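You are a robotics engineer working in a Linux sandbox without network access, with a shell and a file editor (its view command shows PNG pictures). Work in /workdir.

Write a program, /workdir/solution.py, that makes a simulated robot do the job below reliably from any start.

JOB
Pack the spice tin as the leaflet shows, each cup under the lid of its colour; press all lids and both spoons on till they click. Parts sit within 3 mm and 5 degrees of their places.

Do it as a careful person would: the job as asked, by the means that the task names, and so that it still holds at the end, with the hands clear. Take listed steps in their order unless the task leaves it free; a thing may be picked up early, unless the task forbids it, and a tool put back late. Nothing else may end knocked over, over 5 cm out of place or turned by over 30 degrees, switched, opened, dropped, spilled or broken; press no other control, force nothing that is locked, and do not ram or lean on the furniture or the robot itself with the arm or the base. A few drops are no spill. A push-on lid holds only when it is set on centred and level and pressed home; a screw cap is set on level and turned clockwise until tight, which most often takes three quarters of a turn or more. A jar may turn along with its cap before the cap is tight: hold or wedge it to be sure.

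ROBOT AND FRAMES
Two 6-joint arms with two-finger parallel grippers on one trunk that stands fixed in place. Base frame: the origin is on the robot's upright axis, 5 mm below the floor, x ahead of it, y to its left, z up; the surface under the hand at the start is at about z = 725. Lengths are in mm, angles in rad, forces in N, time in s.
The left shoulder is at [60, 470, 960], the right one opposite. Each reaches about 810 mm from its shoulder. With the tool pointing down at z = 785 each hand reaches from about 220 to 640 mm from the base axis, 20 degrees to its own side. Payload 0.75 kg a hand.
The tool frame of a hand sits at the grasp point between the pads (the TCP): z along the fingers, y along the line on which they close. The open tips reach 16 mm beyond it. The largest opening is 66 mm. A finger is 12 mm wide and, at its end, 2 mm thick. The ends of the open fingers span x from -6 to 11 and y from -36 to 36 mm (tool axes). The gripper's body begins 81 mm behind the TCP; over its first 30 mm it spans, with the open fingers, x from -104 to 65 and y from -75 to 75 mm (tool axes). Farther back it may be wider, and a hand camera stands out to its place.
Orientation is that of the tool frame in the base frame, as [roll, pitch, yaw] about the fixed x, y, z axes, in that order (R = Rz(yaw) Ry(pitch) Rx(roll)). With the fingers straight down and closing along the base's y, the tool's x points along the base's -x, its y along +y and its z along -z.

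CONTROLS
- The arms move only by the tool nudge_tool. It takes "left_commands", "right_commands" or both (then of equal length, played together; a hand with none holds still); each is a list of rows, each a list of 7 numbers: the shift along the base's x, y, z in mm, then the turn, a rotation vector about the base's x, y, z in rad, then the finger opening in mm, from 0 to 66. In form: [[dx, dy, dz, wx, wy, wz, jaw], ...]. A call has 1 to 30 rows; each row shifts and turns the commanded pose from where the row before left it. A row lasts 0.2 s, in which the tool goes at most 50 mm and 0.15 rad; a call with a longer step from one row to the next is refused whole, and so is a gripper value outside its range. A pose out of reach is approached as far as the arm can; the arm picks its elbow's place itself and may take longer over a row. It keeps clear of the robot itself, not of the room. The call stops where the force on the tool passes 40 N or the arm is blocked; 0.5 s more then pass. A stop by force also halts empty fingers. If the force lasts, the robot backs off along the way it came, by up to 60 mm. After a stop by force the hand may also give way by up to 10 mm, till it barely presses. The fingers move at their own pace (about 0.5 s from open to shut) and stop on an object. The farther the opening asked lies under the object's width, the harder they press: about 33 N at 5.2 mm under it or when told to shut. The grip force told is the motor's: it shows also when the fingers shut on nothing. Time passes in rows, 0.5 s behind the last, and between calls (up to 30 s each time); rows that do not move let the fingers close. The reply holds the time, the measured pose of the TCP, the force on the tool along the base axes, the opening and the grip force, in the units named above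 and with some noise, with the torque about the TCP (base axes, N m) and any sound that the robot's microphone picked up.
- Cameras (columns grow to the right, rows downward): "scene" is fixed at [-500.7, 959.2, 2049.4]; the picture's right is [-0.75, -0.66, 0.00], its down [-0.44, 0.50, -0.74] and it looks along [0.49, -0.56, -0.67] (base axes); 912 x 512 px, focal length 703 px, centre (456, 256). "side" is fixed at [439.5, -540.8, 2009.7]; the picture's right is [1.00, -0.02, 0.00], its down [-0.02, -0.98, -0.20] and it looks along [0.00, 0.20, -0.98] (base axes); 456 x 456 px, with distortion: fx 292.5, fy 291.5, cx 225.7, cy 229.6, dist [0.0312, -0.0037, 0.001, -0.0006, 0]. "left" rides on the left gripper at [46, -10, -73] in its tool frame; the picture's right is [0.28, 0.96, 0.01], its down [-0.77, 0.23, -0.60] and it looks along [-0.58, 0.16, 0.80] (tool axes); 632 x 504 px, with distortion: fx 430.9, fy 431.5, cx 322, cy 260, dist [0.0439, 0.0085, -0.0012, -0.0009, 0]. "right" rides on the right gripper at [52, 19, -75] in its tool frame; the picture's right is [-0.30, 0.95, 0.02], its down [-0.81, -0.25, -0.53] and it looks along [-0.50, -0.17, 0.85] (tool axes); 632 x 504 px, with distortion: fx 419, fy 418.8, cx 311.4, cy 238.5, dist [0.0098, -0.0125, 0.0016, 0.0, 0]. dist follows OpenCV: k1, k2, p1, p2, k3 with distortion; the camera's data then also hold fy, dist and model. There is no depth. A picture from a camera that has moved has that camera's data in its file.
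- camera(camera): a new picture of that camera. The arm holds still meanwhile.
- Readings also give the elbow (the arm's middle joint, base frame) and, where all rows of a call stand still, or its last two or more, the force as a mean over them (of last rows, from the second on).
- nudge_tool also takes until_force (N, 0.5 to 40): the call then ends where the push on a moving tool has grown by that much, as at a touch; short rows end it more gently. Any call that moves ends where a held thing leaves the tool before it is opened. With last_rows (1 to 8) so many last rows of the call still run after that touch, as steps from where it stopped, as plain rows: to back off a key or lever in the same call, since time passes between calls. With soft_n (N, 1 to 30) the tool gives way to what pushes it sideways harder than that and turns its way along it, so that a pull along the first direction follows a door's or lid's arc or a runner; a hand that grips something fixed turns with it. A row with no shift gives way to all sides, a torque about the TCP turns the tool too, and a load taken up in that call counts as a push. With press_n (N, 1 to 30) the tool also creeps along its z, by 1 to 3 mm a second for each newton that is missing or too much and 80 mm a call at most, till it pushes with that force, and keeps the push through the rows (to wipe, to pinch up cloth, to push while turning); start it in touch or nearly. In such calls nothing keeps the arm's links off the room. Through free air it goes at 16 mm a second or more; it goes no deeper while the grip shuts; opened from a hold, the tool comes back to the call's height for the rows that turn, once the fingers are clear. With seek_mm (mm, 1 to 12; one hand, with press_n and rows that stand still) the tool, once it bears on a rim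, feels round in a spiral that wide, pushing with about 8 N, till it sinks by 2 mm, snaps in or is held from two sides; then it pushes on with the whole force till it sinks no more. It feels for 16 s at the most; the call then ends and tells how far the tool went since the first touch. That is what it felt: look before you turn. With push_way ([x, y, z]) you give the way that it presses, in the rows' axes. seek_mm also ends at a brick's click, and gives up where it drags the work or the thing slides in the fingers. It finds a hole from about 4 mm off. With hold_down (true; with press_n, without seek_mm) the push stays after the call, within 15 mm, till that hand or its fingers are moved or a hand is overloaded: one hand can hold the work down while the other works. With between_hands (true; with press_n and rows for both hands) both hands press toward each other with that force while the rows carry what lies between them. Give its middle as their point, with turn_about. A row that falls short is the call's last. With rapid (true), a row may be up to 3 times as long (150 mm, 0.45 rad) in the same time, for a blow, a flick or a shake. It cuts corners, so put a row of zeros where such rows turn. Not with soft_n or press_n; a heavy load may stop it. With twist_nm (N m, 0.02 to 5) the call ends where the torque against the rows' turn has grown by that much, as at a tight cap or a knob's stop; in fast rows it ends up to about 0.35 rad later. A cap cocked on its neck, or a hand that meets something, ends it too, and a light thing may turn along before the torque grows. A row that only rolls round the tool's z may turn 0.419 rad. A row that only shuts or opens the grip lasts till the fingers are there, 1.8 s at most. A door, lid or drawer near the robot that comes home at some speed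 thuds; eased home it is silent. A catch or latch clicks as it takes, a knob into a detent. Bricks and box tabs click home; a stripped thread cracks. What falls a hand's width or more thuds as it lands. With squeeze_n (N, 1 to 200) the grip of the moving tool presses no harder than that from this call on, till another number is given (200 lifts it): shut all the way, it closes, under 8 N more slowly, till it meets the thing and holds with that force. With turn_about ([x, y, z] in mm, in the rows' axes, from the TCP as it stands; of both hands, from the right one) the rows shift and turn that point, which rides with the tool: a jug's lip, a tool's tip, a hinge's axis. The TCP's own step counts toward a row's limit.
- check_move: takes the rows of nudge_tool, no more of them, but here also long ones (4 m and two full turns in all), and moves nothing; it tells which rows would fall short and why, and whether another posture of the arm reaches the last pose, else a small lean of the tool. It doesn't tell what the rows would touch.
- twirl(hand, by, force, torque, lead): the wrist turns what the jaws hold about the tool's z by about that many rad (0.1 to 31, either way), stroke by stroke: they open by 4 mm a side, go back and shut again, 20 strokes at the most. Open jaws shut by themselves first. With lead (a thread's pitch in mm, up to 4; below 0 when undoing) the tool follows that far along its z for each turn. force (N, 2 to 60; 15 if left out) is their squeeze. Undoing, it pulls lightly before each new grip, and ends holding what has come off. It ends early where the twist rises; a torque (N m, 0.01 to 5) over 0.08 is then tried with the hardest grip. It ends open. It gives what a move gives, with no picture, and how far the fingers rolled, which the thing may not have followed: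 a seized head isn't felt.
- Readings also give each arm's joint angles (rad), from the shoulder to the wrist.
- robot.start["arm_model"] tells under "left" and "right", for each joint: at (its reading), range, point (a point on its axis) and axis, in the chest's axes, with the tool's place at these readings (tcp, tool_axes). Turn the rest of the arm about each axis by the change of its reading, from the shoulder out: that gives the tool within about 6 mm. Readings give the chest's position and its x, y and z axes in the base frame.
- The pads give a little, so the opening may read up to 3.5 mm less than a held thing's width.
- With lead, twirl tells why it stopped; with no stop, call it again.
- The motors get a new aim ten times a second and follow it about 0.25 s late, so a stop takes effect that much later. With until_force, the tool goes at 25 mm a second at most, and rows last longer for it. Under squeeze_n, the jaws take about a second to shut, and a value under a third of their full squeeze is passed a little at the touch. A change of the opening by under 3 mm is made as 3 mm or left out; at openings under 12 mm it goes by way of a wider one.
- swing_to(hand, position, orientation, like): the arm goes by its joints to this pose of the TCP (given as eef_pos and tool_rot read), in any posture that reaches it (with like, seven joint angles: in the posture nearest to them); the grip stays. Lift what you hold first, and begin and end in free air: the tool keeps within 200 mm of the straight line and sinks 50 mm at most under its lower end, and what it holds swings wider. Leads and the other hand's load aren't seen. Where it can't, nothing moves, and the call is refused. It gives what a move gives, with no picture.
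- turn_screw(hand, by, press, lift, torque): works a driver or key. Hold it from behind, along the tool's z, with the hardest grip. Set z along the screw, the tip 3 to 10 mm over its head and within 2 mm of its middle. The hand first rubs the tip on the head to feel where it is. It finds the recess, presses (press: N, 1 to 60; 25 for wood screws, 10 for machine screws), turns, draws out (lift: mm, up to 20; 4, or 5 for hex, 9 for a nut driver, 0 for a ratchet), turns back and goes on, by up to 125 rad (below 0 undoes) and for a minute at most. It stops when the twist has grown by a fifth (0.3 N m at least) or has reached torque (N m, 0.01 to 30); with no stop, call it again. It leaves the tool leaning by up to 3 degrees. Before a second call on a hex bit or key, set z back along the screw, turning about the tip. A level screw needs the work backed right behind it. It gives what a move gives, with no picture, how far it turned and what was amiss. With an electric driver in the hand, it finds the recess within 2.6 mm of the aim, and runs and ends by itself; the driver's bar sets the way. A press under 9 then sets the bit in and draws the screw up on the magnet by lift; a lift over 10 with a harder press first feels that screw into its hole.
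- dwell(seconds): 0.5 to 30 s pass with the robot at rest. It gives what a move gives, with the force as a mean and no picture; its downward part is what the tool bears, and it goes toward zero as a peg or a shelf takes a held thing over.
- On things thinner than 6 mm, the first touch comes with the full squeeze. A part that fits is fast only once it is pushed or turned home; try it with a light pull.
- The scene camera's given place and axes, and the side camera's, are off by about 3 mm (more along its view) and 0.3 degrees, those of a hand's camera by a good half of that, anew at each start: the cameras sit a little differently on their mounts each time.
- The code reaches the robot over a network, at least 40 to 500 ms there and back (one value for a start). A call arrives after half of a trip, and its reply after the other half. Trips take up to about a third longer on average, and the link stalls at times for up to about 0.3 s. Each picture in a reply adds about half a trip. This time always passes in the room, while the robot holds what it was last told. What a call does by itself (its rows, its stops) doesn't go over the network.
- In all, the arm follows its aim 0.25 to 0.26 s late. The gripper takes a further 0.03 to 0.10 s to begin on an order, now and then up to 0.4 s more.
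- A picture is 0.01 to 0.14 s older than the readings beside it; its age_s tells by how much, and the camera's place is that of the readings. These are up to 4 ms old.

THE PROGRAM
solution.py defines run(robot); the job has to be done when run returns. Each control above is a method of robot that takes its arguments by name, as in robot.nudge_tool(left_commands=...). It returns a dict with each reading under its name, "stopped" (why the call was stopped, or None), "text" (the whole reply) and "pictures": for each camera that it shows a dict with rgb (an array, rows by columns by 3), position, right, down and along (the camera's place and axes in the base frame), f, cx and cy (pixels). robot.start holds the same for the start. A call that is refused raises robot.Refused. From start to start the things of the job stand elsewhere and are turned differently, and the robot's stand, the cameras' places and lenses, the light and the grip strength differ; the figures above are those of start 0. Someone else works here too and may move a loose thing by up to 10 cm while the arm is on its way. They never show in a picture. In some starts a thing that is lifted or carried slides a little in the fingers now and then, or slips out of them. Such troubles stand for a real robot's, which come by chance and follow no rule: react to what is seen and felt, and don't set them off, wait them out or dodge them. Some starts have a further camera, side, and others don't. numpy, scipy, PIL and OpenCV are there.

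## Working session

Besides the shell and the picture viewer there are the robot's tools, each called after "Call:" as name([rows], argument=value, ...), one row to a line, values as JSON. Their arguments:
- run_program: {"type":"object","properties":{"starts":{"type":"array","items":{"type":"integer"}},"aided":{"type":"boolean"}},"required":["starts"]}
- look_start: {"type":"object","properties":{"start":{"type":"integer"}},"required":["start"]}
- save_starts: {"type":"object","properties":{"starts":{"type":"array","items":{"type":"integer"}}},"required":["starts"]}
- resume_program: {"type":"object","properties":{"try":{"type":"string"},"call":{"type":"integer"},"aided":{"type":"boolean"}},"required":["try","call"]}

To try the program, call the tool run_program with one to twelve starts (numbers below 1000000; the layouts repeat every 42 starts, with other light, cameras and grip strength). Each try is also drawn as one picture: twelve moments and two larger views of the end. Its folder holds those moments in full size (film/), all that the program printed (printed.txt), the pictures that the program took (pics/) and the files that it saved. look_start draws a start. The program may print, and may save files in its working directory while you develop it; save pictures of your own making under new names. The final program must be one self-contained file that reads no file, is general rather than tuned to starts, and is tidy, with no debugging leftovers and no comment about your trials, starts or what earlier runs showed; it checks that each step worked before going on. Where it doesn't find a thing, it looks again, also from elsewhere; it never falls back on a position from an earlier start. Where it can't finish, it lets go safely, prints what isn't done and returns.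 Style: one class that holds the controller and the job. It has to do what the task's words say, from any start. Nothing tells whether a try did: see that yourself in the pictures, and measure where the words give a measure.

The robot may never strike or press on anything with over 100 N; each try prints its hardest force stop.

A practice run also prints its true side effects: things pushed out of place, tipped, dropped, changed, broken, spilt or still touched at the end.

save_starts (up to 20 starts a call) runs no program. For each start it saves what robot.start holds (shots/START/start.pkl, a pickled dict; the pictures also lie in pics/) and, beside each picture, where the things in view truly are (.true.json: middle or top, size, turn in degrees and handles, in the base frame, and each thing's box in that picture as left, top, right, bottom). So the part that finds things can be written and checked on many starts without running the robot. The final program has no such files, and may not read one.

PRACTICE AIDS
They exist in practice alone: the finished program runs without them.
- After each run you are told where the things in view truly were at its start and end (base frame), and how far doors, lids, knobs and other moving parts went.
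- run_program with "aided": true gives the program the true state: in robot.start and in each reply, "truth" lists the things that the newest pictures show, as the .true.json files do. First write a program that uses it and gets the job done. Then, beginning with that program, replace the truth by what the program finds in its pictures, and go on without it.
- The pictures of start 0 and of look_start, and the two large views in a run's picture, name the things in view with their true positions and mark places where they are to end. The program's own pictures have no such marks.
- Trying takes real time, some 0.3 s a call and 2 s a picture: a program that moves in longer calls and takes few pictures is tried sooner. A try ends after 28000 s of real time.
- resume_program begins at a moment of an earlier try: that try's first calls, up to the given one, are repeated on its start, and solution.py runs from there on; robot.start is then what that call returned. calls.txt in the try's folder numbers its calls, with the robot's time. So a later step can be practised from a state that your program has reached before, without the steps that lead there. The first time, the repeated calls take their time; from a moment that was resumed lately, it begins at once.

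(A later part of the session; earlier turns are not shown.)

```bash
cd /workdir && cat src/a_head.py src/d_vision.py src/e_parts.py
```

```text
"""Packs the spice tin with two soft arms that are guided by their hand cameras."""
from itertools import product

import cv2
import numpy as np
from scipy import sparse
from scipy.optimize import linear_sum_assignment
from scipy.sparse.csgraph import connected_components
from scipy.spatial import ConvexHull, cKDTree
from scipy.spatial.transform import Rotation

HANDS = ("right", "left")
JOINTS = [0, 1, 3, 4, 5, 6]  # the readings list a seventh joint that cannot move
UP = np.array([0.0, 0.0, 1.0])
OPEN = 66.0
REACH = 590.0  # of the wrist from the shoulder
EASY_REACH = 570.0  # beyond this, the joints' friction reads as nearly enough force to stop the arm
HIGH = 1085.0  # a tool at this height clears everything on the table
STAND = (182.0, 815.0, 28.0)  # the robot's own plate: its front edge, middle height and half thickness
DETOUR = 4.0  # what setting a part down on its way costs, in the planner's measure of awkwardness
SHIFT = 90.0  # the farthest that the tin is drawn toward the arms
HOPELESS = 150.0  # a carry that costs more is not tried
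STIFFNESS = 1000.0 * np.array([200, 265, 400, 150, 100, 100])  # of the joints, in N mm a radian
PLAY = np.array([1.5, 0.8, 0.8, 3.0, 0.8, 3.0]) / 1000  # how far each joint moves till its friction has built up
BENDS = np.array([0, 1, 1, 0, 1, 0])  # the joints that bear the arm's weight
STEERS = np.array([1, 0, 0, 0, 1, 0])  # the joints that give way most readily to a level push
TIP = np.array([3.0, 0.0, 16.5])  # the point between the fingertips, in tool axes
# Sections of a finger: z, its edges in x, and its faces in y from half the opening.
FINGER = np.array([[16.5, -2.0, 8.0, 0.15, 2.3], [-38.5, -21.5, 19.3, 5.5, 25.5],
                   [-49.0, -25.5, 30.0, 6.5, 27.5], [-61.0, -29.0, 30.0, 7.0, 28.0]])


class Record:
    """A bundle of named values."""

    def __init__(self, **values):
        self.__dict__.update(values)

    def but(self, **changes):
        return Record(**{**vars(self), **changes})


def cheapest(choices):
    return min(choices, key=lambda choice: choice.cost)


# ---------------------------------------------------------------- outlines
# An outline has one row for each point of an edge: place, tangent, and the depth of the side below it.
# Where that side faces the camera, its lower edge is the one that stands out.

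def ring(radius, height, side=0.0, x=0.0):
    angles = np.linspace(0, 2 * np.pi, int(14 * np.sqrt(radius)), endpoint=False)
    return np.c_[radius * way(angles) + [x, 0, height], way(angles + np.pi / 2), np.full(len(angles), side)]


def line(a, b, side=0.0, pitch=2.0):
    a, along = np.array(a, float), np.subtract(b, a)
    count = max(1, int(norm(along) / pitch))
    shares = (np.arange(count)[:, None] + 0.5) / count
    return np.c_[a + shares * along, np.tile(np.r_[along / norm(along), side], (count, 1))]


def box(x0, x1, y0, y1, height, side=0.0, pitch=2.0):
    corners = [(x0, y0, height), (x1, y0, height), (x1, y1, height), (x0, y1, height)]
    return np.vstack([line(corners[i - 1], corners[i], side, pitch) for i in range(4)])


def edge_profiles(view, outline, thing, reach, tin):
    """Edge strength across a thing's outline, and how its points move with the thing's pose and size."""
    offsets, tangents = thing.size * outline[:, :3] @ thing.axes.T, outline[:, 3:6] @ thing.axes.T
    facing = (np.cross(tangents, thing.axes[:, 2]) * (view.C - thing.at - offsets)).sum(1) > 0
    offsets = offsets - np.outer(facing * outline[:, 6] * thing.size, thing.axes[:, 2])
    points = thing.at + offsets
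    across = np.cross(points - view.C, tangents)
    across /= norm(across)[:, None]
    pixels = project(view, points)
    normal = (project(view, points + 0.1 * tangents) - pixels) @ [[0, 1], [-1, 0]]
    normal /= norm(normal)[:, None] + 1e-9
    across *= ((project(view, points + 0.1 * across) - pixels) * normal).sum(1, keepdims=True) / 0.1
    colours, seen = sample(view, pixels[:, None] + np.arange(-2 * reach, 2 * reach + 1)[:, None] / 2 * normal[:, None])
    strength = norm(cv2.filter2D(colours, -1, np.array([[-1, -2, -2, 0, 2, 2, 1]]) / 9)) * seen
    use = seen[:, 2 * reach]
    if tin is not None:
        depth = tin.at[2] + TIN.height * tin.size - points[:, 2]
        at_rim = points + (depth / (view.C[2] - points[:, 2]))[:, None] * (view.C - points)
        through_mouth, within = (norm((place - tin.at)[..., :2]) < BORE * tin.size - 0.5 for place in (at_rim, thing.at))
        use &= (depth < 4) | (through_mouth == within)
    slope = np.c_[across, np.cross(offsets, across), (across * offsets).sum(1)]
    return strength[use], slope[use]


def fit(views, thing, slack, outline=None, tin=None):
    """Moves a thing onto its edges in the views. slack: how far its place, turn and size may be off.

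    Returns the share of its visible outline that lies on edges, and how many outlines' worth was visible.
    """
    outline = thing.kind.outline if outline is None else outline
    slack, state, random = np.array(slack, float), np.zeros(7), np.random.default_rng(0)
    at, axes, size, reach = thing.at, thing.axes, thing.size, 24
    steps = np.arange(-2 * reach, 2 * reach + 1) / 2
    for spread, blur in ((1.0, 2.0), (0.45, 1.2), (0.2, 0.7), (0, 1.5), (0, 1.0), (0, 0.7), (0, 0.6)):
        strength, slope = map(np.vstack, zip(*[edge_profiles(view, outline, thing, reach, tin) for view in views]))
        if len(slope) < 12:
            return 0.0, 0.0
        each, slope = np.arange(len(slope)), slope * slack
        stands_out = strength / (cv2.blur(strength, (19, 1)) + 2.0)
        if spread:
            tries = np.vstack([np.zeros(7), spread * random.normal(size=(1200, 7))])
            index = np.clip(2 * (tries @ slope.T + reach) + 0.5, 0, 4 * reach).astype(int)
            score = cv2.GaussianBlur(stands_out, (0, 1), 2 * blur)[each, index].mean(1)
            state += tries[np.argmax(score - 0.004 * ((state + tries) ** 2).sum(1))]
        else:
            below, above = np.roll(strength, 1, 1), np.roll(strength, -1, 1)
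            peaks = stands_out * (strength > below) * (strength >= above)
            best = np.argmax(peaks * np.exp(-0.5 * (steps / 1.5 / blur) ** 2), 1)
            miss = steps[best] + (0.25 * (above - below) / (np.abs(2 * strength - below - above) + 1e-6))[each, best]
            weight = np.minimum(peaks[each, best], 1.5) ** 2 / (1 + (miss / blur) ** 2) ** 2 / 2
            state += np.linalg.solve(slope.T * weight @ slope + np.eye(7), slope.T @ (weight * miss) - state)
        change = state * slack
        thing.at, thing.axes, thing.size = at + change[:3], turn(change[3:6]) @ axes, size * (1 + change[6])
    return np.mean((np.abs(miss) < 1) & (peaks[each, best] > 0.9)), len(slope) / len(outline)


def fit_tilted(views, guess, seen_in, tin):
    """The best fit, with free height and tilt, for a guess that was made in one view."""
    ray = (seen_in.C - guess.at) / (seen_in.C - guess.at)[2]
    trials = [guess.but(at=guess.at + rise * ray) for rise in (-8, 0, 8, 16)]
    for trial in trials:
        for share in (1, 0.4):
            slack = share * np.array([2.5, 2.5, 3, 5 / guess.kind.radius, 5 / guess.kind.radius, 0.05, 0])
            trial.support, trial.seen = fit(views, trial, slack, tin=tin)
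    return max(trials, key=lambda trial: trial.support)


def from_above(views, middle, half, step, heading=0.0):
    """Each view's colours and weights on a level grid whose columns run toward heading."""
    count = 2 * int(half / step) + 1
    span = step * np.c_[way(heading), way(heading + np.pi / 2)]
    corner, cells = middle - span.sum(1) * (count // 2), np.arange(count, dtype=np.float32)
    for view in views:
        H, flags = view.K @ view.R.T @ np.c_[span, corner - view.C], cv2.WARP_INVERSE_MAP
        seen = cv2.warpPerspective(view.clear, H, (count, count), flags=flags | cv2.INTER_NEAREST)
        seen = cv2.erode(seen, np.ones((3, 3))) * (H[2, 0] * cells + H[2, 1] * cells[:, None] + H[2, 2] > 0)
        if seen.any():
            u, v, height = np.r_[(view.C - corner) @ span / step, view.C[2] - middle[2]].astype(np.float32)
            apart = (cells * step - u) ** 2 + (cells[:, None] * step - v) ** 2 + height ** 2
            yield (cv2.warpPerspective(view.rgb, H, (count, count), flags=flags | cv2.INTER_LINEAR),
                   seen * (height ** 2 / apart) ** 2 * 300 / height)


def edge_field(views, middle, half, step, heading=0.0):
    """Edges on a level grid, with their doubled angles as two layers; a third tells what is in sight."""
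    total = np.zeros((2 * int(half / step) + 1,) * 2 + (3,), np.float32)
    for colours, weight in from_above(views, middle, half, step, heading):
        gx, gy = (cv2.Sobel(colours, -1, *order, scale=1 / 8) for order in ((1, 0), (0, 1)))
        xx, yy, xy = (cv2.transform(a * b, np.ones((1, 3))) for a, b in ((gx, gx), (gy, gy), (gx, gy)))
        share = weight / (xx + yy + 0.5 * cv2.blur(xx + yy, (5, 5)) + 9)
        total += cv2.merge([(xx - yy) * share, 2 * xy * share, weight])
    return total / (total[..., 2:] + 0.02)


def scan(field, outline, step, headings=(0.0,)):
    """For each cell of a field, how well an outline fits there, and at which heading."""
    best, which, half = np.full(field.shape[:2], -1.0), np.zeros(field.shape[:2]), int(norm(outline[:, :2]).max() / step) + 2
    for heading in headings:
        kernel, angles = np.zeros((2 * half + 1, 2 * half + 1, 3), np.float32), 2 * (heading_of(outline[:, 3:]) + heading)
        column, row, _ = (outline[:, :3] @ turn(UP * heading).T / step + half).round().astype(int).T
        np.add.at(kernel, (row, column), np.c_[-np.cos(angles), -np.sin(angles), np.ones(len(angles))] / len(angles))
        a, b, seen = (cv2.filter2D(field[..., i], -1, kernel[..., i], borderType=cv2.BORDER_CONSTANT) for i in range(3))
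        score = (a + b) / np.sqrt(np.maximum(seen, 0.3))
        which[score > best] = heading
        best = np.maximum(best, score)
    return best, which


def detect(views, kind, size, middle, half, count=1):
    """The likeliest places for things of a kind that stand at the height of middle, best first."""
    step, top, found = kind.step, middle + UP * kind.mark[0, 2] * size, []
    score, heading = scan(edge_field(views, top, half + kind.radius, step), kind.mark * size, step, kind.headings)
    cells = (np.arange(len(score)) - len(score) // 2) * step
    score[np.hypot(cells, cells[:, None]) > half] = -1
    for _ in range(count):
        row, column = np.unravel_index(score.argmax(), score.shape)
        found.append(Record(kind=kind, size=size, at=middle + [cells[column], cells[row], 0],
                            axes=turn(UP * heading[row, column]), score=score[row, column]))
        score[np.hypot(cells - cells[column], cells[:, None] - cells[row]) < 1.35 * kind.radius] = -1
    return [thing for thing in found if thing.score > 0.1]


def fit_tray(views, tray):
    """Sets each side of a tray where its rim shows."""
    half = tray.kind.half * tray.size
    field = edge_field(views, tray.at + UP * tray.kind.height, half.max() + 40, 2.0, heading_of(tray.axes[:, 0]))[..., 0]
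    cells, sides = (np.arange(len(field)) - len(field) // 2) * 2.0, []
    for lines, (across, along) in ((field, half), (-field.T, half[::-1])):
        rims = np.convolve(lines[np.abs(cells) < along - 30].mean(0), np.hanning(7) / 3, "same")
        sides.append([cells[np.argmax(rims - ((cells - side * (across - 6)) / 70) ** 2)] for side in (-1, 1)])
    tray.at, tray.half = tray.at + tray.axes[:, :2] @ np.mean(sides, 1), np.ptp(sides, 1) / 2 + 4


def work_area(views, middle, trays):
    """The sides of the part of the table that reaches from the trays to its front edge."""
    corners = np.array([tray.at + tray.axes[:, :2] @ (tray.half * side) for tray in trays for side in product((-1, 1), repeat=2)])
    field, best, front = edge_field(views, middle, 420, 2.0), 0.3, corners
    for heading in np.pi + np.arange(-0.5, 0.5, 0.005):
        depths = np.minimum(((corners - middle) @ way(heading)).max() + np.arange(6, 100, 1.5), 320)
        spots = depths[:, None, None] * way(heading) + np.arange(-260, 261, 4)[:, None] * way(heading + np.pi / 2)
        columns, rows, _ = (spots / 2 + len(field) // 2).round().astype(int).T
        scores = field[rows, columns, :2].mean(0) @ way(2 * heading)[:2]
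        if scores.max() > best:
            best = scores.max()
            front = corners + np.outer(depths[scores.argmax()] - (corners - middle) @ way(heading), way(heading))
    return ConvexHull(np.vstack([corners, front])[:, :2]).equations


def nearest_views(views, thing, count=10):
    """The views that show most of a thing from closest by."""
    spots = thing.at + thing.size * thing.kind.mark[None, ::4, :3] @ thing.axes.T
    return sorted(views, key=lambda view: -sample(view, project(view, spots))[1].mean() ** 2 / norm(view.C - thing.at))[:count]


def colour_of(views, thing):
    """Logarithm of a thing's colour, from the views that look most steeply at it."""
    spots = thing.at + thing.size * thing.kind.patch[:, :3] @ thing.axes.T
    steep = sorted(views, key=lambda view: (thing.at[2] - view.C[2]) / norm(thing.at - view.C))
    colours = np.vstack([colour[seen] for colour, seen in (sample(view, project(view, spots[None])) for view in steep)])
    return np.log(np.median(colours[:3 * len(spots)], 0) + 15) if len(colours) else np.zeros(3)


def knob_share(views, lid):
    """How much of a lid's knob lies on edges. An open cup shows the same rim, but no knob."""
    shares, seen = np.transpose([fit([view], lid.but(), [0.5, 0.5, 0.3, 0, 0, 0, 0], KNOB) for view in views])
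    return shares @ seen / (seen.sum() + 1e-3)


def sort_by_colour(things, colours):
    """For each of the given colours, the thing that has it, whatever the light."""
    seen, chosen = np.array([thing.colour for thing in things]), np.arange(len(colours))
    for _ in range(2):
        apart = norm(colours[:, None] - colours.mean(0) - seen + seen[chosen].mean(0))
        chosen = linear_sum_assignment(apart ** 2 - [thing.score for thing in things])[1]
    return [things[i] for i in chosen]


# ---------------------------------------------------------------- the parts at their usual size

def kind_of(radius, height, mark, outline=None, step=1.0, headings=(0.0,), **more):
    """mark: the level edges that are searched for; outline: all edges that are fitted."""
    return Record(radius=radius, height=height, mark=mark, outline=mark if outline is None else outline,
                  step=step, headings=headings, **more)


def grip_of(x, height, ahead, width, room, headings=np.arange(24) * np.pi / 12, tilts=(0.0,)):
    """Where the fingertips hold, how far they go ahead as they lean, their opening there and what frees them."""
    axes = [[turn([tilt, 0, 0]) @ tool_axes(heading, lean) for lean in LEANS] for tilt, heading in product(tilts, headings)]
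    return Record(x=x, height=height, ahead=ahead, width=width, room=room, axes=np.array(axes))


def drum(radius, foot, top, x=0.0):
    """The corners of an upright cylinder."""
    return np.vstack([ring(radius, z, x=x)[:, :3] for z in (foot, top)])


# patch: where the colour is read; solids: upright cylinders as x, y, radius and top; opaque: convex pieces;
# entry: how far a part sinks into its place; grips: the first one serves to pack it.
LEANS = np.arange(-0.42, 0.85, 0.06)
BORE = 83.2
RING = 55.3  # from the tin's middle to that of an outer cup
CLIP = 49.6  # from the glass lid's middle to that of a clip
CLIPS = np.vstack([box(-6.7, 6.7, y - 1.4, y + 1.4, 18.4, 4.0)
                   for y in (-CLIP - 5.85, -CLIP + 5.85, CLIP - 5.85, CLIP + 5.85)])
FRAME = [np.array([radius * way(angle + step) + UP * z for radius in (73, 92) for step in (0, np.pi / 12) for z in (8, 14)])
         for angle in np.arange(24) * np.pi / 12]
HANDLE = np.vstack([line((-35, -3.85, 10), (8, -3.85, 10), 9.2), line((8, 3.85, 10), (-35, 3.85, 10), 9.2),
                    line((-36, 3.3, 10), (-36, -3.3, 10), 9.2, 1.0)])
KNOB = ring(6.3, 18.4)
TIN = kind_of(86.5, 58.0, ring(85.8, 57.2), np.vstack([ring(85.8, 57.2), ring(BORE, 57.2)]), 2.0,
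              patch=ring(30.0, 3.0), solids=[(0, 0, 86.5, 58.0)])
CUP = kind_of(26.8, 36.0, ring(24.1, 36.0), np.vstack([ring(24.1, 36.0), ring(26.8, 36.0)]),
              patch=ring(9.0, 27.0), solids=[(0, 0, 26.8, 36.0)], opaque=[drum(26.8, 0, 36)],
              entry=36.0, grips=[grip_of(0, 25.5, 4, 53.6, 7)])
LID = kind_of(26.5, 19.0, ring(26.5, 7.0), np.vstack([ring(26.45, 7.3, 1.0), KNOB]),
              patch=ring(20.0, 7.3), solids=[(0, 0, 26.5, 7.3), (0, 0, 6.5, 19.0)], opaque=[drum(26.5, 0, 7.3)],
              entry=4.4, grips=[grip_of(0, 8, 4, 13, 14)])
GLASS = kind_of(91.0, 35.0, np.vstack([ring(73.0, 14.0), ring(88.2, 14.0)]),
                np.vstack([ring(73.0, 14.0), ring(88.2, 14.0), ring(11.8, 33.7, 19.5), CLIPS]), 2.0,
                patch=ring(80.0, 14.0), opaque=FRAME + [drum(12, 14, 35)],
                solids=[(0, 0, 91.0, 14.0), (0, 0, 12.0, 35.0), (0, -CLIP, 9.0, 18.4), (0, CLIP, 9.0, 18.4)],
                entry=10.0, grips=[grip_of(0, 19, 6, 24, 14)])
GLASS_CLIPS = kind_of(60.0, 18.4, CLIPS, headings=np.arange(0, np.pi, 0.025))
SPOON = kind_of(36.0, 10.5, np.vstack([HANDLE, ring(11.9, 10.5, x=24), ring(9.8, 10.5, x=24)]),
                headings=np.arange(0, 2 * np.pi, 0.04), patch=line((-33, 0, 10), (10, 0, 10)),
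                solids=[(24, 0, 12.0, 10.5)] + [(x, 0, 4.5, 10.0) for x in range(-32, 12, 6)],
                opaque=[drum(12, 0, 10.5, 24), np.vstack([HANDLE[:, :3], HANDLE[:, :3] * [1, 1, 0]])],
                entry=4.5, grips=[grip_of(-19.5, 2.2, 2, 8, 12, (0, np.pi)), grip_of(-30, 2.2, 2, 8, 12, (0, np.pi)),
                                  grip_of(-4, 4.5, 2, 8, 12, (0, np.pi), (-0.42, -0.2, 0, 0.2, 0.42))])
NUDGE = grip_of(0, 10.5, 4, 13, 14)  # round a lid's knob, clear of its disc
POSES = NUDGE.axes.reshape(-1, 3, 3)
CUP_TRAY = kind_of(170.0, 14.0, np.vstack([box(-d, d, -d - 10, d + 10, 14.0, pitch=4.0) for d in (108, 112)]),
                   step=4.0, headings=np.arange(-0.7, 0.7, 0.025), half=np.array([116.0, 126.0]))
LID_TRAY = kind_of(240.0, 14.0, np.vstack([box(-d, d, -d - 94, d + 94, 14.0, pitch=4.0) for d in (108, 112)]),
                   step=4.0, headings=np.arange(-0.7, 0.7, 0.02), half=np.array([115.0, 209.0]))

# The leaflet's order: the middle, then counter-clockwise from under a clip.
COLOURS = ("white", "yellow", "black", "red", "green", "orange", "brown")
CUP.colours = np.log(15.0 + np.array([(222, 217, 203), (209, 144, 14), (66, 51, 42), (158, 43, 27),
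                                      (123, 141, 72), (174, 82, 30), (125, 93, 53)]))
LID.colours = np.log(15.0 + np.array([(219, 216, 199), (216, 183, 51), (74, 72, 66), (174, 68, 48),
                                      (85, 143, 82), (215, 122, 49), (141, 104, 70)]))
TRAY_FLOOR = 4.0
TIN_FLOOR = 4.0
LID_SEAT = 30.9  # a closed lid's foot above its cup's
GLASS_SEAT = 48.0  # the closed glass lid's foot above the tin's
SPOON_SEAT = 14.0  # a clipped spoon's foot above the glass lid's
```

```bash
cd /workdir && cat src/h_see.py src/k_job.py
```

```text
    # ------------------------------------------------------------ seeing

    def look(self, arm):
        view = view_of(self.listen(self.robot.camera(camera=arm.hand))["pictures"][arm.hand], arm)
        hide_fingers(view, 8)
        return view

    def sweep(self, arm, gazes):
        """Takes a picture for each spot, height, swing and lean."""
        views, arm.jaw = [], OPEN
        for spot, height, swing, lean in gazes:
            self.attempt(self.travel, arm, *gaze(arm, np.r_[spot[:2], self.table], height, swing, lean))
            views.append(self.look(arm))
        return views

    @staticmethod
    def outside(tray, places):
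        return (np.abs((places - tray.at) @ tray.axes)[..., :2] - tray.half).max(-1)

    def search(self, views, kind, middle, half, count, rough=False):
        """Things of a kind that stand at about the height of middle, with their edges fitted."""
        found = detect(views, kind, self.size, middle, half, count)
        for thing in found:
            near = nearest_views(views, thing)
            if kind is GLASS:
                thing.axes = (detect(near, GLASS_CLIPS, self.size, thing.at, 3) + [thing])[0].axes
            slack = [1.5, 1.5, 2.5 if rough else 1, 0, 0, 0.02, 0.012 if rough else 0.002]
            thing.support, thing.seen = fit(near, thing, slack, tin=self.tin)
            thing.colour, thing.packed = colour_of(near, thing), False
        return [thing for thing in found if thing.support + thing.score > 0.9 and thing.seen > 0.25]

    def find_tin_and_trays(self, side):
        """Looks over the whole table from high up."""
        for arm in self.arms:
            self.views += self.sweep(arm, [((x, -arm.side * y), HIGH, side * swing, lean) for x, y, swing, lean in (
                (400, 470, -0.6, -0.3), (560, 450, 0.5, -0.1), (560, 270, -0.8, 0.0), (380, 280, 0.9, -0.3),
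                (370, 80, -0.5, -0.2), (540, 60, 0.4, 0.1), (450, -120, -0.3, 0.15))])
        calibrate(self.arms, self.views)
        tins = [tin for z in range(696, 745, 8) for size in np.arange(0.9, 1.11, 0.025)
                for tin in detect(self.views, TIN, size, np.array([450.0, -70.0, z]), 320)]
        layouts = []
        for tin in sorted(tins, key=lambda tin: -tin.score):
            if tin.score > 0.4 and all(norm((tin.at - layout[0].at)[:2]) > 40 for layout in layouts):
                fit(nearest_views(self.views, tin), tin, [2, 2, 4, 0, 0, 0, 0.02], TIN.mark)
                layouts.append([tin] + detect(self.views, CUP_TRAY, 1.0, tin.at + [0, -250, 0], 200)
                               + detect(self.views, LID_TRAY, tin.size, tin.at + [0, 330, 0], 220))
        best = max(layouts, key=lambda layout: sum(thing.score for thing in layout), default=[])
        if len(best) < 3:
            raise Trouble("the tin and the trays were not found")
        self.tin, *self.trays = best
        self.table, self.size = self.tin.at[2], self.tin.size

    def find_parts(self, side):
        """Looks at the work from closer by, calibrates the arms on it and names the parts."""
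        tin, cups, lids = self.tin.at, self.trays[0].at, self.trays[1].at + 90 * self.trays[1].axes[:, 1]
        for arm, own, other in ((self.left, lids, tin), (self.right, cups, (tin + lids) / 2)):
            self.views += self.sweep(arm, [(spot, self.table + height, side * swing, lean) for spot, height, swing, lean in (
                (other, 230, 0.3, 0.45), (tin, 150, -0.2, 0.5), (tin, 190, 0.8, 0.1), ((tin + own) / 2, 170, -1.1, 0.0),
                ((tin + own) / 2, 200, 1.3, -0.25), (own, 150, 0.0, 0.3), (own, 170, -0.7, -0.25), (own, 200, 0.7, -0.1))])
        points = calibrate(self.arms, self.views)
        fit(nearest_views(self.views, self.tin), self.tin, [3, 3, 3, 0, 0, 0, 0.01], TIN.mark)
        self.table = self.tin.at[2]
        cups, lids, glass, spoons = [
            self.search(self.views, kind, np.r_[self.trays[kind is not CUP].at[:2], self.table + TRAY_FLOOR], half, count, True)
            for kind, half, count in ((CUP, 260, 9), (LID, 330, 9), (GLASS, 240, 1), (SPOON, 330, 2))]
        if min(len(cups), len(lids)) < 7 or len(glass + spoons) < 3:
            raise Trouble(f"only {len(cups)} cups, {len(lids + glass)} lids and {len(spoons)} spoons were found")
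        self.cups, self.lids = sort_by_colour(cups, CUP.colours), sort_by_colour(lids, LID.colours)
        self.glass, self.spoons = glass[0], spoons
        self.parts = self.cups + self.lids + glass + spoons
        self.size = np.median([thing.size for thing in self.cups + self.lids + glass * 7])
        names = [f"{colour} {what}" for what in ("cup", "lid") for colour in COLOURS]
        for thing, name in zip(self.parts + [self.tin], names + ["glass lid", "first spoon", "second spoon", "tin"]):
            thing.name, thing.size, thing.packed = name, self.size, thing is self.tin
            near = nearest_views(self.views, thing)
            fit(near, thing, [0.7, 0.7, 0.7, 0, 0, 0.005, 0])
            thing.colour = colour_of(near, thing)
        self.table = self.tin.at[2]
        for tray in self.trays:
            tray.at[2] = self.table
            fit_tray(self.views, tray)
        self.area = work_area(self.views, self.tin.at, self.trays)
        apart = np.min([self.outside(tray, points) for tray in self.trays] + [norm((points - tin)[:, :2]) - 100], 0)
        tall = points[:, 2] > self.table + np.where(apart > 0, 15, 80)
        self.clutter = cKDTree(points[tall & (points[:, 2] < HIGH - 50)])

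    def survey(self):
        self.table = 720.0
        for arm in self.arms:
            self.park(arm)
            self.synchronise(arm)
        if not any(self.attempt(self.find_tin_and_trays, side) and self.attempt(self.find_parts, side) for side in (1, -0.6)):
            raise self.trouble

    def nearest_arm(self, place):
        return min(self.arms, key=lambda arm: norm(place - arm.shoulder))

    def is_other(self, views, found, thing):
        """Whether a sighting is of an open cup, or of a part that is known to be there, rather than of a thing."""
        if thing.kind is LID and norm((found.at - self.tin.at)[:2]) < BORE and knob_share(views, found) < 0.55:
            return True
        return any(norm(other.at - found.at) < 9 for other in self.parts if other is not thing and other.kind is thing.kind)

    def sightings(self, views, thing, middle, half):
        """Whatever has a thing's shape and stands level within half of middle."""
        return [found for found in self.search(views, thing.kind, middle, half, 1 + int(half / 15))
                if not self.is_other(views, found, thing)]

    def tilted_sightings(self, views, thing, middle):
        """Whatever has a thing's shape and colour around middle, though it leans on something."""
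        for view in views[-2:]:
            for found in detect([view], thing.kind.but(step=2 * thing.kind.step), self.size, middle, 220, 12):
                found.colour = colour_of([view], found)
                if found.score > 0.2 and self.has_colour(found, thing):
                    found = fit_tilted(nearest_views(views, found, 3), found, view, self.tin)
                    if found.support > 0.7 and found.seen > 1.2 and not self.is_other(views, found, thing):
                        yield found.but(support=found.support - 0.12)

    def has_colour(self, found, thing):
        """Whether the colour of a sighting is nearer to a thing's than to that of any other cup or lid."""
        def apart(other):
            change = found.colour - other.colour
            return norm(change - 0.7 * change.mean())

        rivals = [other for other in self.cups + self.lids if other.kind is thing.kind and not other.packed]
        return apart(thing) <= min([0.45] + [apart(other) for other in rivals])

    def adopt(self, thing, found):
        """Sets a thing on a sighting. The tin takes along what is packed in it."""
        for other in self.parts:
            if thing is self.tin and other.packed:
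                other.at = other.at + found.at - thing.at
        flip = thing.kind is GLASS and found.axes[:, 0] @ thing.axes[:, 0] < 0
        thing.at, thing.axes = found.at, found.axes @ turn(UP * np.pi * flip)

    def locate(self, views, thing):
        """Sets a thing where the views show it, close to where it is thought to be. True if it is there."""
        if thing.axes[2, 2] < 0.999:
            trial = thing.but()
            found = [trial] if fit(views, trial, [2, 2, 0.7, 0.04, 0.04, 0.03, 0], tin=self.tin)[0] > 0.6 else []
        else:
            found = self.sightings(views, thing, thing.at, 12)
        if found:
            self.adopt(thing, found[0])
        return bool(found)

    def find_again(self, views, thing, spot):
        """Sets a thing where the views show it, anywhere around a spot. True if it is there."""
        found = []
        for height in [0] if thing is self.tin else [3, max(self.goals(thing)[0].at[2] + 2 - self.table, 39)]:
            middle = np.r_[spot[:2], self.table + height]
            found += [level for level in self.sightings(views, thing, middle, 220)
                      if level.score + level.support > 1.05 and (thing is self.tin or self.has_colour(level, thing))]
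            found += [] if thing is self.tin else self.tilted_sightings(views, thing, middle + 7 * UP)
        if found:
            self.adopt(thing, max(found, key=lambda found: found.support))
        return bool(found)

    def seek(self, thing):
        """Looks for a thing that is not where it was: near by at first, then all over the work."""
        views = []
        for spot in [thing.at, self.tin.at] + [tray.at for tray in self.trays]:
            views += self.sweep(self.nearest_arm(spot), [(spot, self.table + 260, swing, 0.1) for swing in (-0.7, 0.7)])
            if self.find_again(views, thing, spot):
                break
        else:
            raise Trouble(f"the {thing.name} was not found")
        for other in self.parts:
            if not (other.packed or other is thing or norm(other.at - spot) > 170 or self.locate(views, other)):
                self.find_again(views, other, spot)

    def see_load(self, arm):
        """Measures how the load sits in the fingers. Returns the view, with the load masked out, and if it was seen."""
        view, thing = self.look(arm), arm.load
        if not holds(arm):
            raise Trouble(f"the {thing.name} slipped from the fingers")
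        eye, lens = bracket(arm)
        trials = [thing.but(at=arm.hold - slide * view.axes[2], axes=arm.hold_axes) for slide in (0, 0, 4, 8)]
        for doubt, trial in enumerate(trials):
            slack = [2.6, 0.8, 3, 0.02, 0.08, 0.015, 0] if doubt else [1.3, 0.7, 1.5, 0.015, 0.04, 0.012, 0]
            trial.cost = 0.035 * np.sqrt(doubt) - fit([view.but(C=eye, R=lens)], trial, slack)[0]
        best = cheapest(trials)
        if best.cost < -0.5:
            arm.hold, arm.hold_axes = best.at, best.axes
        for piece in thing.kind.opaque:
            hide(view, view.p + (arm.hold + thing.size * piece @ arm.hold_axes.T) @ view.axes.T, 4)
        return view, best.cost < -0.5

    # ------------------------------------------------------------ the job

    def attempt(self, step, *values):
        """Runs a step. False if it met with trouble."""
        try:
            step(*values)
        except Trouble as trouble:
            self.trouble = trouble
            return False
        return True

    def draw_tin_near(self):
        for _ in range(3):
            place = self.place_for_tin()
            if self.glass.packed or norm(place - self.tin.at) < 8:
                return
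            self.attempt(self.drag_tin, place)

    def set_aside(self, back):
        """Puts the load back where it was taken, or else on a free spot, or else on whatever is under it."""
        arm = back.arm
        for spot in [back.site.at, *self.resting_spots(arm.load, arm, arm)]:
            if holds(arm):
                self.attempt(self.put, back.but(site=back.site.but(at=spot)))
        site = back.site.but(at=np.r_[load_place(arm)[:2], self.table])
        if holds(arm):
            self.attempt(self.guide, arm, arm.hold, site.at, arm.axes, range(120, -1, -4), 3.0)
        if arm.load:
            self.release(arm, site)

    def transfer(self, thing):
        """Brings a part to its place, or a stage nearer to it."""
        self.draw_tin_near()
        carry = cheapest(self.plans(thing, self.goals(thing)))
        if carry.cost > HOPELESS:
            raise Trouble(f"the {thing.name} cannot be reached")
        self.grasp(thing, carry)
        back = carry.but(site=thing.but(axes=turn(UP * heading_of(thing.axes[:, 0]))), leave=carry.arm.axes)
        for leeway in (-0.8, -0.2, 2.0):
            if holds(carry.arm):
                self.attempt(self.put, carry, leeway)
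        if carry.arm.load:
            self.set_aside(back)
            self.review()
            self.seek(thing)
        elif thing.packed and thing.kind is CUP and thing not in self.review([0.0]) and thing not in self.review():
            thing.packed = False
            self.seek(thing)

    def pack(self, things):
        for thing in things:
            for _ in range(7):
                if not thing.packed:
                    self.attempt(self.transfer, thing)
            if not thing.packed:
                raise self.trouble

    def look_at_tin(self, swings=(-0.4, 0.4)):
        return self.sweep(self.nearest_arm(self.tin.at), [(self.tin.at, self.table + 175, swing, 0.25) for swing in swings])

    def review(self, swings=(-0.4, 0.4)):
        """Looks the tin over. Returns the things found."""
        found = self.see_tin(self.look_at_tin(swings))
        if not found:
            self.seek(self.tin)
            found = self.see_tin(self.look_at_tin())
        return found

    def off_slot(self, lid):
        return (lid.at - self.slot(self.lids.index(lid))) * [1, 1, 0]

    def straighten(self, lid):
        """Shuts the fingers on a closed cup's knob with their middle over its slot, which draws the cup there."""
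        opening, askew = NUDGE.width + NUDGE.room, norm(np.cross(POSES[:, :, 1], self.off_slot(lid)))
        arm, axes = self.best_pose(self.grip_point(NUDGE, lid, POSES), lid, opening, 10 * askew ** 2)
        self.inspect(arm, lid, self.grip_point(NUDGE, lid, axes), axes)
        across = axes[:, 1]
        home = self.grip_point(NUDGE, lid, axes) - self.off_slot(lid) @ across * across
        if any(abs(self.reach_for(arm, lid, axes, home, opening) @ across) < tolerance for tolerance in (0.5, 0.7, 1.0)):
            self.set_jaws(arm, NUDGE.width - 9)
            self.set_jaws(arm, opening)
        self.rise(arm, 40)

    def tidy(self):
        """Eases cups that stand off their slots back to them."""
        for tolerance in np.linspace(1.5, 2.1, 12):
            self.review()
            lid = max(self.lids, key=lambda lid: norm(self.off_slot(lid)))
            if norm(self.off_slot(lid)) < tolerance:
                return
            self.attempt(self.straighten, lid)

    def run(self):
        try:
            self.survey()
            self.draw_tin_near()
            self.choose_heading()
            self.pack(self.cups + self.lids)
            self.tidy()
            self.pack([self.glass] + self.spoons)
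        except Trouble as trouble:
            left = ", ".join(thing.name for thing in self.parts if not thing.packed)
            print(f"Stopped because {trouble}. Not packed: {left or 'all parts'}.")
        for arm in sorted(self.arms, key=lambda arm: arm.parked):
            self.attempt(self.park, arm)


def run(robot):
    Packer(robot).run()
```

```bash
cd /workdir && cat dev/x_dev.py dev/x_log.py; ls runs | tail -50; ls runs/051_start48 | head -30; du -sh runs; df -h /workdir | tail -1
```

```text
import pickle,time,copy,os
np.set_printoptions(precision=1,suppress=True,linewidth=200)
def _draw(v,t,o,before=None):
    im=(v.rgb*(0.7+0.3*v.clear[...,None])).clip(0,255).astype(np.uint8);P=t.at+t.size*o[:,:3]@t.axes.T
    f=(np.cross(o[:,3:6]@t.axes.T,t.axes[:,2])*(v.C-P)).sum(1)>0
    for u in project(v,P-np.outer(f*o[:,6]*t.size,t.axes[:,2])): cv2.circle(im,tuple((u*8).round().astype(int)),6,(0,255,255),-1,cv2.LINE_AA,3)
    return im
_fit=fit
def fit(views,thing,slack,outline=None,tin=None):
    a=thing.at;r=_fit(views,thing,slack,outline,tin)
    if len(views)==1 and hasattr(views[0],'n'):
        v=views[0];v.k=getattr(v,'k',0)+1;im=_draw(v,thing,thing.kind.outline if outline is None else outline)
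        cv2.putText(im,'%d %.2f %.2f %s'%(v.n,*r,thing.at-a),(5,20),0,.6,(255,0,255),2);cv2.imwrite('fit_%03d_%d.jpg'%(v.n,v.k),im[...,::-1])
    return r
class Spy:
    def __init__(s,robot): s.r=robot;s.start=robot.start;s.Refused=robot.Refused;s.n=0;s.T={t['name']:t for t in robot.start.get('truth',[])};s.f=open('trace.txt','w');s.last=robot.start;s.spoons=[]
    def __getattr__(s,name):
        def call(**k):
            if s.n>1500: raise SystemExit('too many calls')
            r=getattr(s.r,name)(**k);s.n+=1;s.T.update({t['name']:t for t in r.get('truth',[])})
            for t in r.get('truth',[]):
                if 'spoon' in t['name']: s.spoons=[u for u in s.spoons if norm(np.subtract(u['centre'],t['centre']))>3]+[t]
            if 'clock' in r and 'left_eef_pos' in r:
                s.last=r;x={k:v for k,v in r.items() if v and 'joints allow' not in k and not k.startswith(('stops so','stopped in')) and not k.startswith(('left_','right_','left joints','right joints','chest','clock','text','truth','pictures'))}
                if x: (x!={'heard':'snap'} and print('  !',s.n,str(x)[:95]));print('  !',s.n,x,file=s.f)
            return r
        return call
class Dev(Packer):
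    def look(s,arm):
        v=Packer.look(s,arm);v.n=s.robot.n
        if s.parts:
            w=copy.copy(v);w.rgb=w.rgb.astype(np.uint8);w.arm=None;w.hand=arm.hand;pickle.dump(w.__dict__,open('view_%03d.pkl'%v.n,'wb'))
        return v
    def move(s,arm,*legs,**k):
        try: Packer.move(s,arm,*legs,**k)
        finally: print(s.robot.n,s.robot.last['clock'],arm.hand[0],'goal',legs[-1][0],'miss',arm.p-legs[-1][0],turn_of(arm.axes@legs[-1][1].T)*1e3,'F',arm.force,'w',arm.width,'spare',(arm.aim-arm.q-lead(arm,arm.q,arm.sense))*1e3,file=s.robot.f,flush=True)
    def save(s,tag):
        K=['TIN','CUP','LID','GLASS','SPOON','CUP_TRAY','LID_TRAY']
        class Pk(pickle.Pickler):
            def persistent_id(_,o):
                if o is Record: return 'Record'
                for k in K:
                    if o is globals()[k]: return k
        Pk(open('state_%d.pkl'%s.robot.n,'wb')).dump({k:v for k,v in s.__dict__.items() if k not in('robot','views')});print('== saved',s.robot.n,tag,'t',s.robot.last['clock'])
    def load(s,run,n):
        class Un(pickle.Unpickler):
            def persistent_load(_,k): return globals()[k]
        s.__dict__.update(Un(open('/workdir/runs/%s/state_%d.pkl'%(run,n),'rb')).load());s.robot.n=n;s.views=[]
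SP=dict(zip(COLOURS,'salt turmeric mustard chilli cardamom masala cumin'.split()))
def true(P,name):
    T=P.robot.T;c,k=(name.split()+[''])[:2];n='glass tin lid' if c=='glass' else SP[c]+' cup' if k=='cup' else c+' cup lid'
    f=lambda t:np.r_[t['centre'][:2],t['foot_top_z'][0]]
    return (f(T[n])-f(T['round spice tin']),T[n]['tilt']) if n in T else None
def resume(robot,run,n):
    P=Dev.__new__(Dev);P.robot=Spy(robot);P.load(run,n);return P
def _wrap(name,after):
    def f(s,*a,**k):
        arm=a[0] if hasattr(a[0],'hand') else None;pre=(getattr(arm,'hold',0),getattr(arm,'hold_axes',np.eye(3)),s.robot.n)
        r=getattr(Packer,name)(s,*a,**k);after(s,a,r,pre);return r
    setattr(Dev,name,f)
def _t(s,*a): print('   ',s.robot.n,*a,file=s.robot.f,flush=True)
_wrap('see_load',lambda s,a,r,pre:_t(s,'HOLD',a[0].load.name,'w',a[0].width,a[0].hold-pre[0],turn_of(a[0].hold_axes@pre[1].T)*1e3))
_wrap('guide',lambda s,a,r,pre:_t(s,'GUIDE',r,'to',np.array(a[4][-1:]),'calls',s.robot.n-pre[2]))
_wrap('see_tin',lambda s,a,r,pre:_t(s,'SEE',s.tin.at,'head %.1f'%np.degrees(s.heading),' '.join(t.name[:2] for t in r),np.array([norm((c.at-s.slot(i))[:2]) for i,c in enumerate(s.cups) if c.packed])))
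def _send(s,arm,aims):
    try: Packer.send(s,arm,aims)
    finally:
        if getattr(s,'goal',None) is not None: _t(s,'PRESS',arm.p+arm.axes@s.point-s.goal,'F',turn(-UP*bearing(arm,arm.p))@arm.force,arm.width,s.robot.last.get('heard'))
def _press(s,arm,point,goal,*a):
    s.goal=goal;s.point=point;_t(s,'PRESS0',arm.p+arm.axes@point-s.goal,'F',turn(-UP*bearing(arm,arm.p))@arm.force)
    try: return Packer.press(s,arm,point,goal,*a)
    finally: s.goal=None
Dev.send=_send;Dev.press=_press
def _attempt(s,step,*a):
    r=Packer.attempt(s,step,*a)
    if not r: print('T',s.robot.n,getattr(s,'note',''),str(s.trouble)[4:50]);_t(s,'TROUBLE',step.__name__,s.trouble)
    return r
def _transfer(s,t):
    s.note='';n=s.robot.n;_t(s,'TRANSFER',t.name)
    try: Packer.transfer(s,t)
    finally:
        s.quiet_save();_t(s,'DONE',t.name,s.note,errs(s,t) if t.packed else '>')
def _grasp(s,t,c):
    s.note='%s%.0f/%.0f'%(c.arm.hand[0],c.cost,100*np.arccos(-c.take[2,2]));Packer.grasp(s,t,c)
def _seek(s,t):
    a=t.at;n=s.robot.n
    try: Packer.seek(s,t)
    finally: (t is not s.tin or norm(t.at-a)>13) and print('  seek',n,s.robot.n,t.name,t.at-a,'tilt %.2f'%np.arccos(min(1,t.axes[2,2])))
def quiet_save(s):
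    import io,contextlib
    tr=s.__dict__.pop('trouble',None)
    with contextlib.redirect_stdout(io.StringIO()): s.save('')
    s.trouble=tr
def errs(P,t=None):
    T=P.robot.T
    if not T: return ''
    if t is not None and t.kind in (GLASS,SPOON): return true(P,'glass lid')[0] if t.kind is GLASS else 'ok'
    c=np.array([true(P,t.name)[0][:2] for t in P.cups]);k=[i for i,t in enumerate(P.cups) if t.packed and i]
    if not k: return ''
    h=np.angle(np.mean([np.exp(1j*(heading_of(c[i])-(i-1)*np.pi/3)) for i in k]))
    return np.array([norm(c[i]-(i>0)*55.6*P.size*way(h+(i-1)*np.pi/3)[:2]) for i in [0]+k]).max().round(1)
def _tidy(s):
    n=s.robot.n;Packer.tidy(s);s.quiet_save();print('%d-%d tidy'%(n,s.robot.n),errs(s),max(norm((c.at-s.slot(i))[:2]) for i,c in enumerate(s.cups)).round(1))
def _straighten(s,lid):
    n=s.robot.n;e=s.off_slot(lid);_t(s,'STRAIGHTEN',lid.name,e,np.array([s.off_slot(l)[:2] for l in s.lids]).ravel())
    Packer.straighten(s,lid);_t(s,'SEEN',s.off_slot(lid));print('%s%.1f'%(lid.name[:2],norm(e)),end=' ')
Dev.straighten=_straighten
def _push_in(s,t,c):
    try: Packer.push_in(s,t,c)
    finally: g=s.goals(t)[0];_t(s,'LIES',g.axes.T@(t.at-g.at),turn_of(g.axes.T@t.axes)[2:]*57.3)
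Dev.push_in=_push_in
def _survey(s):
    try: Packer.survey(s)
    finally: keep(s)
    s.quiet_save();print(s.robot.n,'survey size %.3f'%s.size,s.tin.at,[int(norm((s.tin.at-a.shoulder)[:2])) for a in s.arms])
def keep(P):
    V=[]
    for v in P.views:
        d={k:v.__dict__[k] for k in ('K','slop','q','width','p','axes','C','R','J')};d['hand']=v.arm.hand
        d['rgb']=cv2.imencode('.png',v.rgb.clip(0,255).round().astype(np.uint8))[1];d['clear']=cv2.imencode('.png',v.clear)[1];V.append(d)
    pickle.dump((V,P.robot.T,P.robot.spoons),open('views.pkl','wb'))
Dev.attempt=_attempt;Dev.transfer=_transfer;Dev.grasp=_grasp;Dev.seek=_seek;Dev.quiet_save=quiet_save;Dev.tidy=_tidy;Dev.survey=_survey
def run(robot):
    P=Dev(Spy(robot));P.run();print('END',P.robot.n,P.robot.last['clock'])
040_start12
041_start11
041_start19
041_start24
042_start24
043_start11
043_start19
044_start11
044_start19
044_start24
045_start11
046_start0
046_start10
046_start15
046_start16
046_start19
046_start24
046_start27
046_start28
047_start19
047_start28
048_start10
049_start11
049_start18
049_start21
049_start25
049_start27
049_start29
049_start3
049_start34
050_start14
050_start18
050_start23
050_start26
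050_start27
050_start30
050_start35
050_start5
051_start43
051_start44
051_start46
051_start48
051_start49
051_start50
051_start51
051_start54
051_start55
051_start59
051_start62
051_start64
calls.txt
film
film.png
fit_069_1.jpg
fit_069_2.jpg
fit_083_1.jpg
fit_083_2.jpg
fit_097_1.jpg
fit_105_1.jpg
fit_107_1.jpg
fit_107_2.jpg
fit_115_1.jpg
fit_123_1.jpg
fit_123_2.jpg
fit_123_3.jpg
fit_126_1.jpg
fit_134_1.jpg
fit_136_1.jpg
fit_136_2.jpg
fit_136_3.jpg
fit_144_1.jpg
fit_152_1.jpg
fit_152_2.jpg
fit_152_3.jpg
fit_152_4.jpg
fit_155_1.jpg
fit_163_1.jpg
fit_165_1.jpg
fit_165_2.jpg
fit_165_3.jpg
12G	runs
/dev/vda        252G   15G   68G  18% /
```

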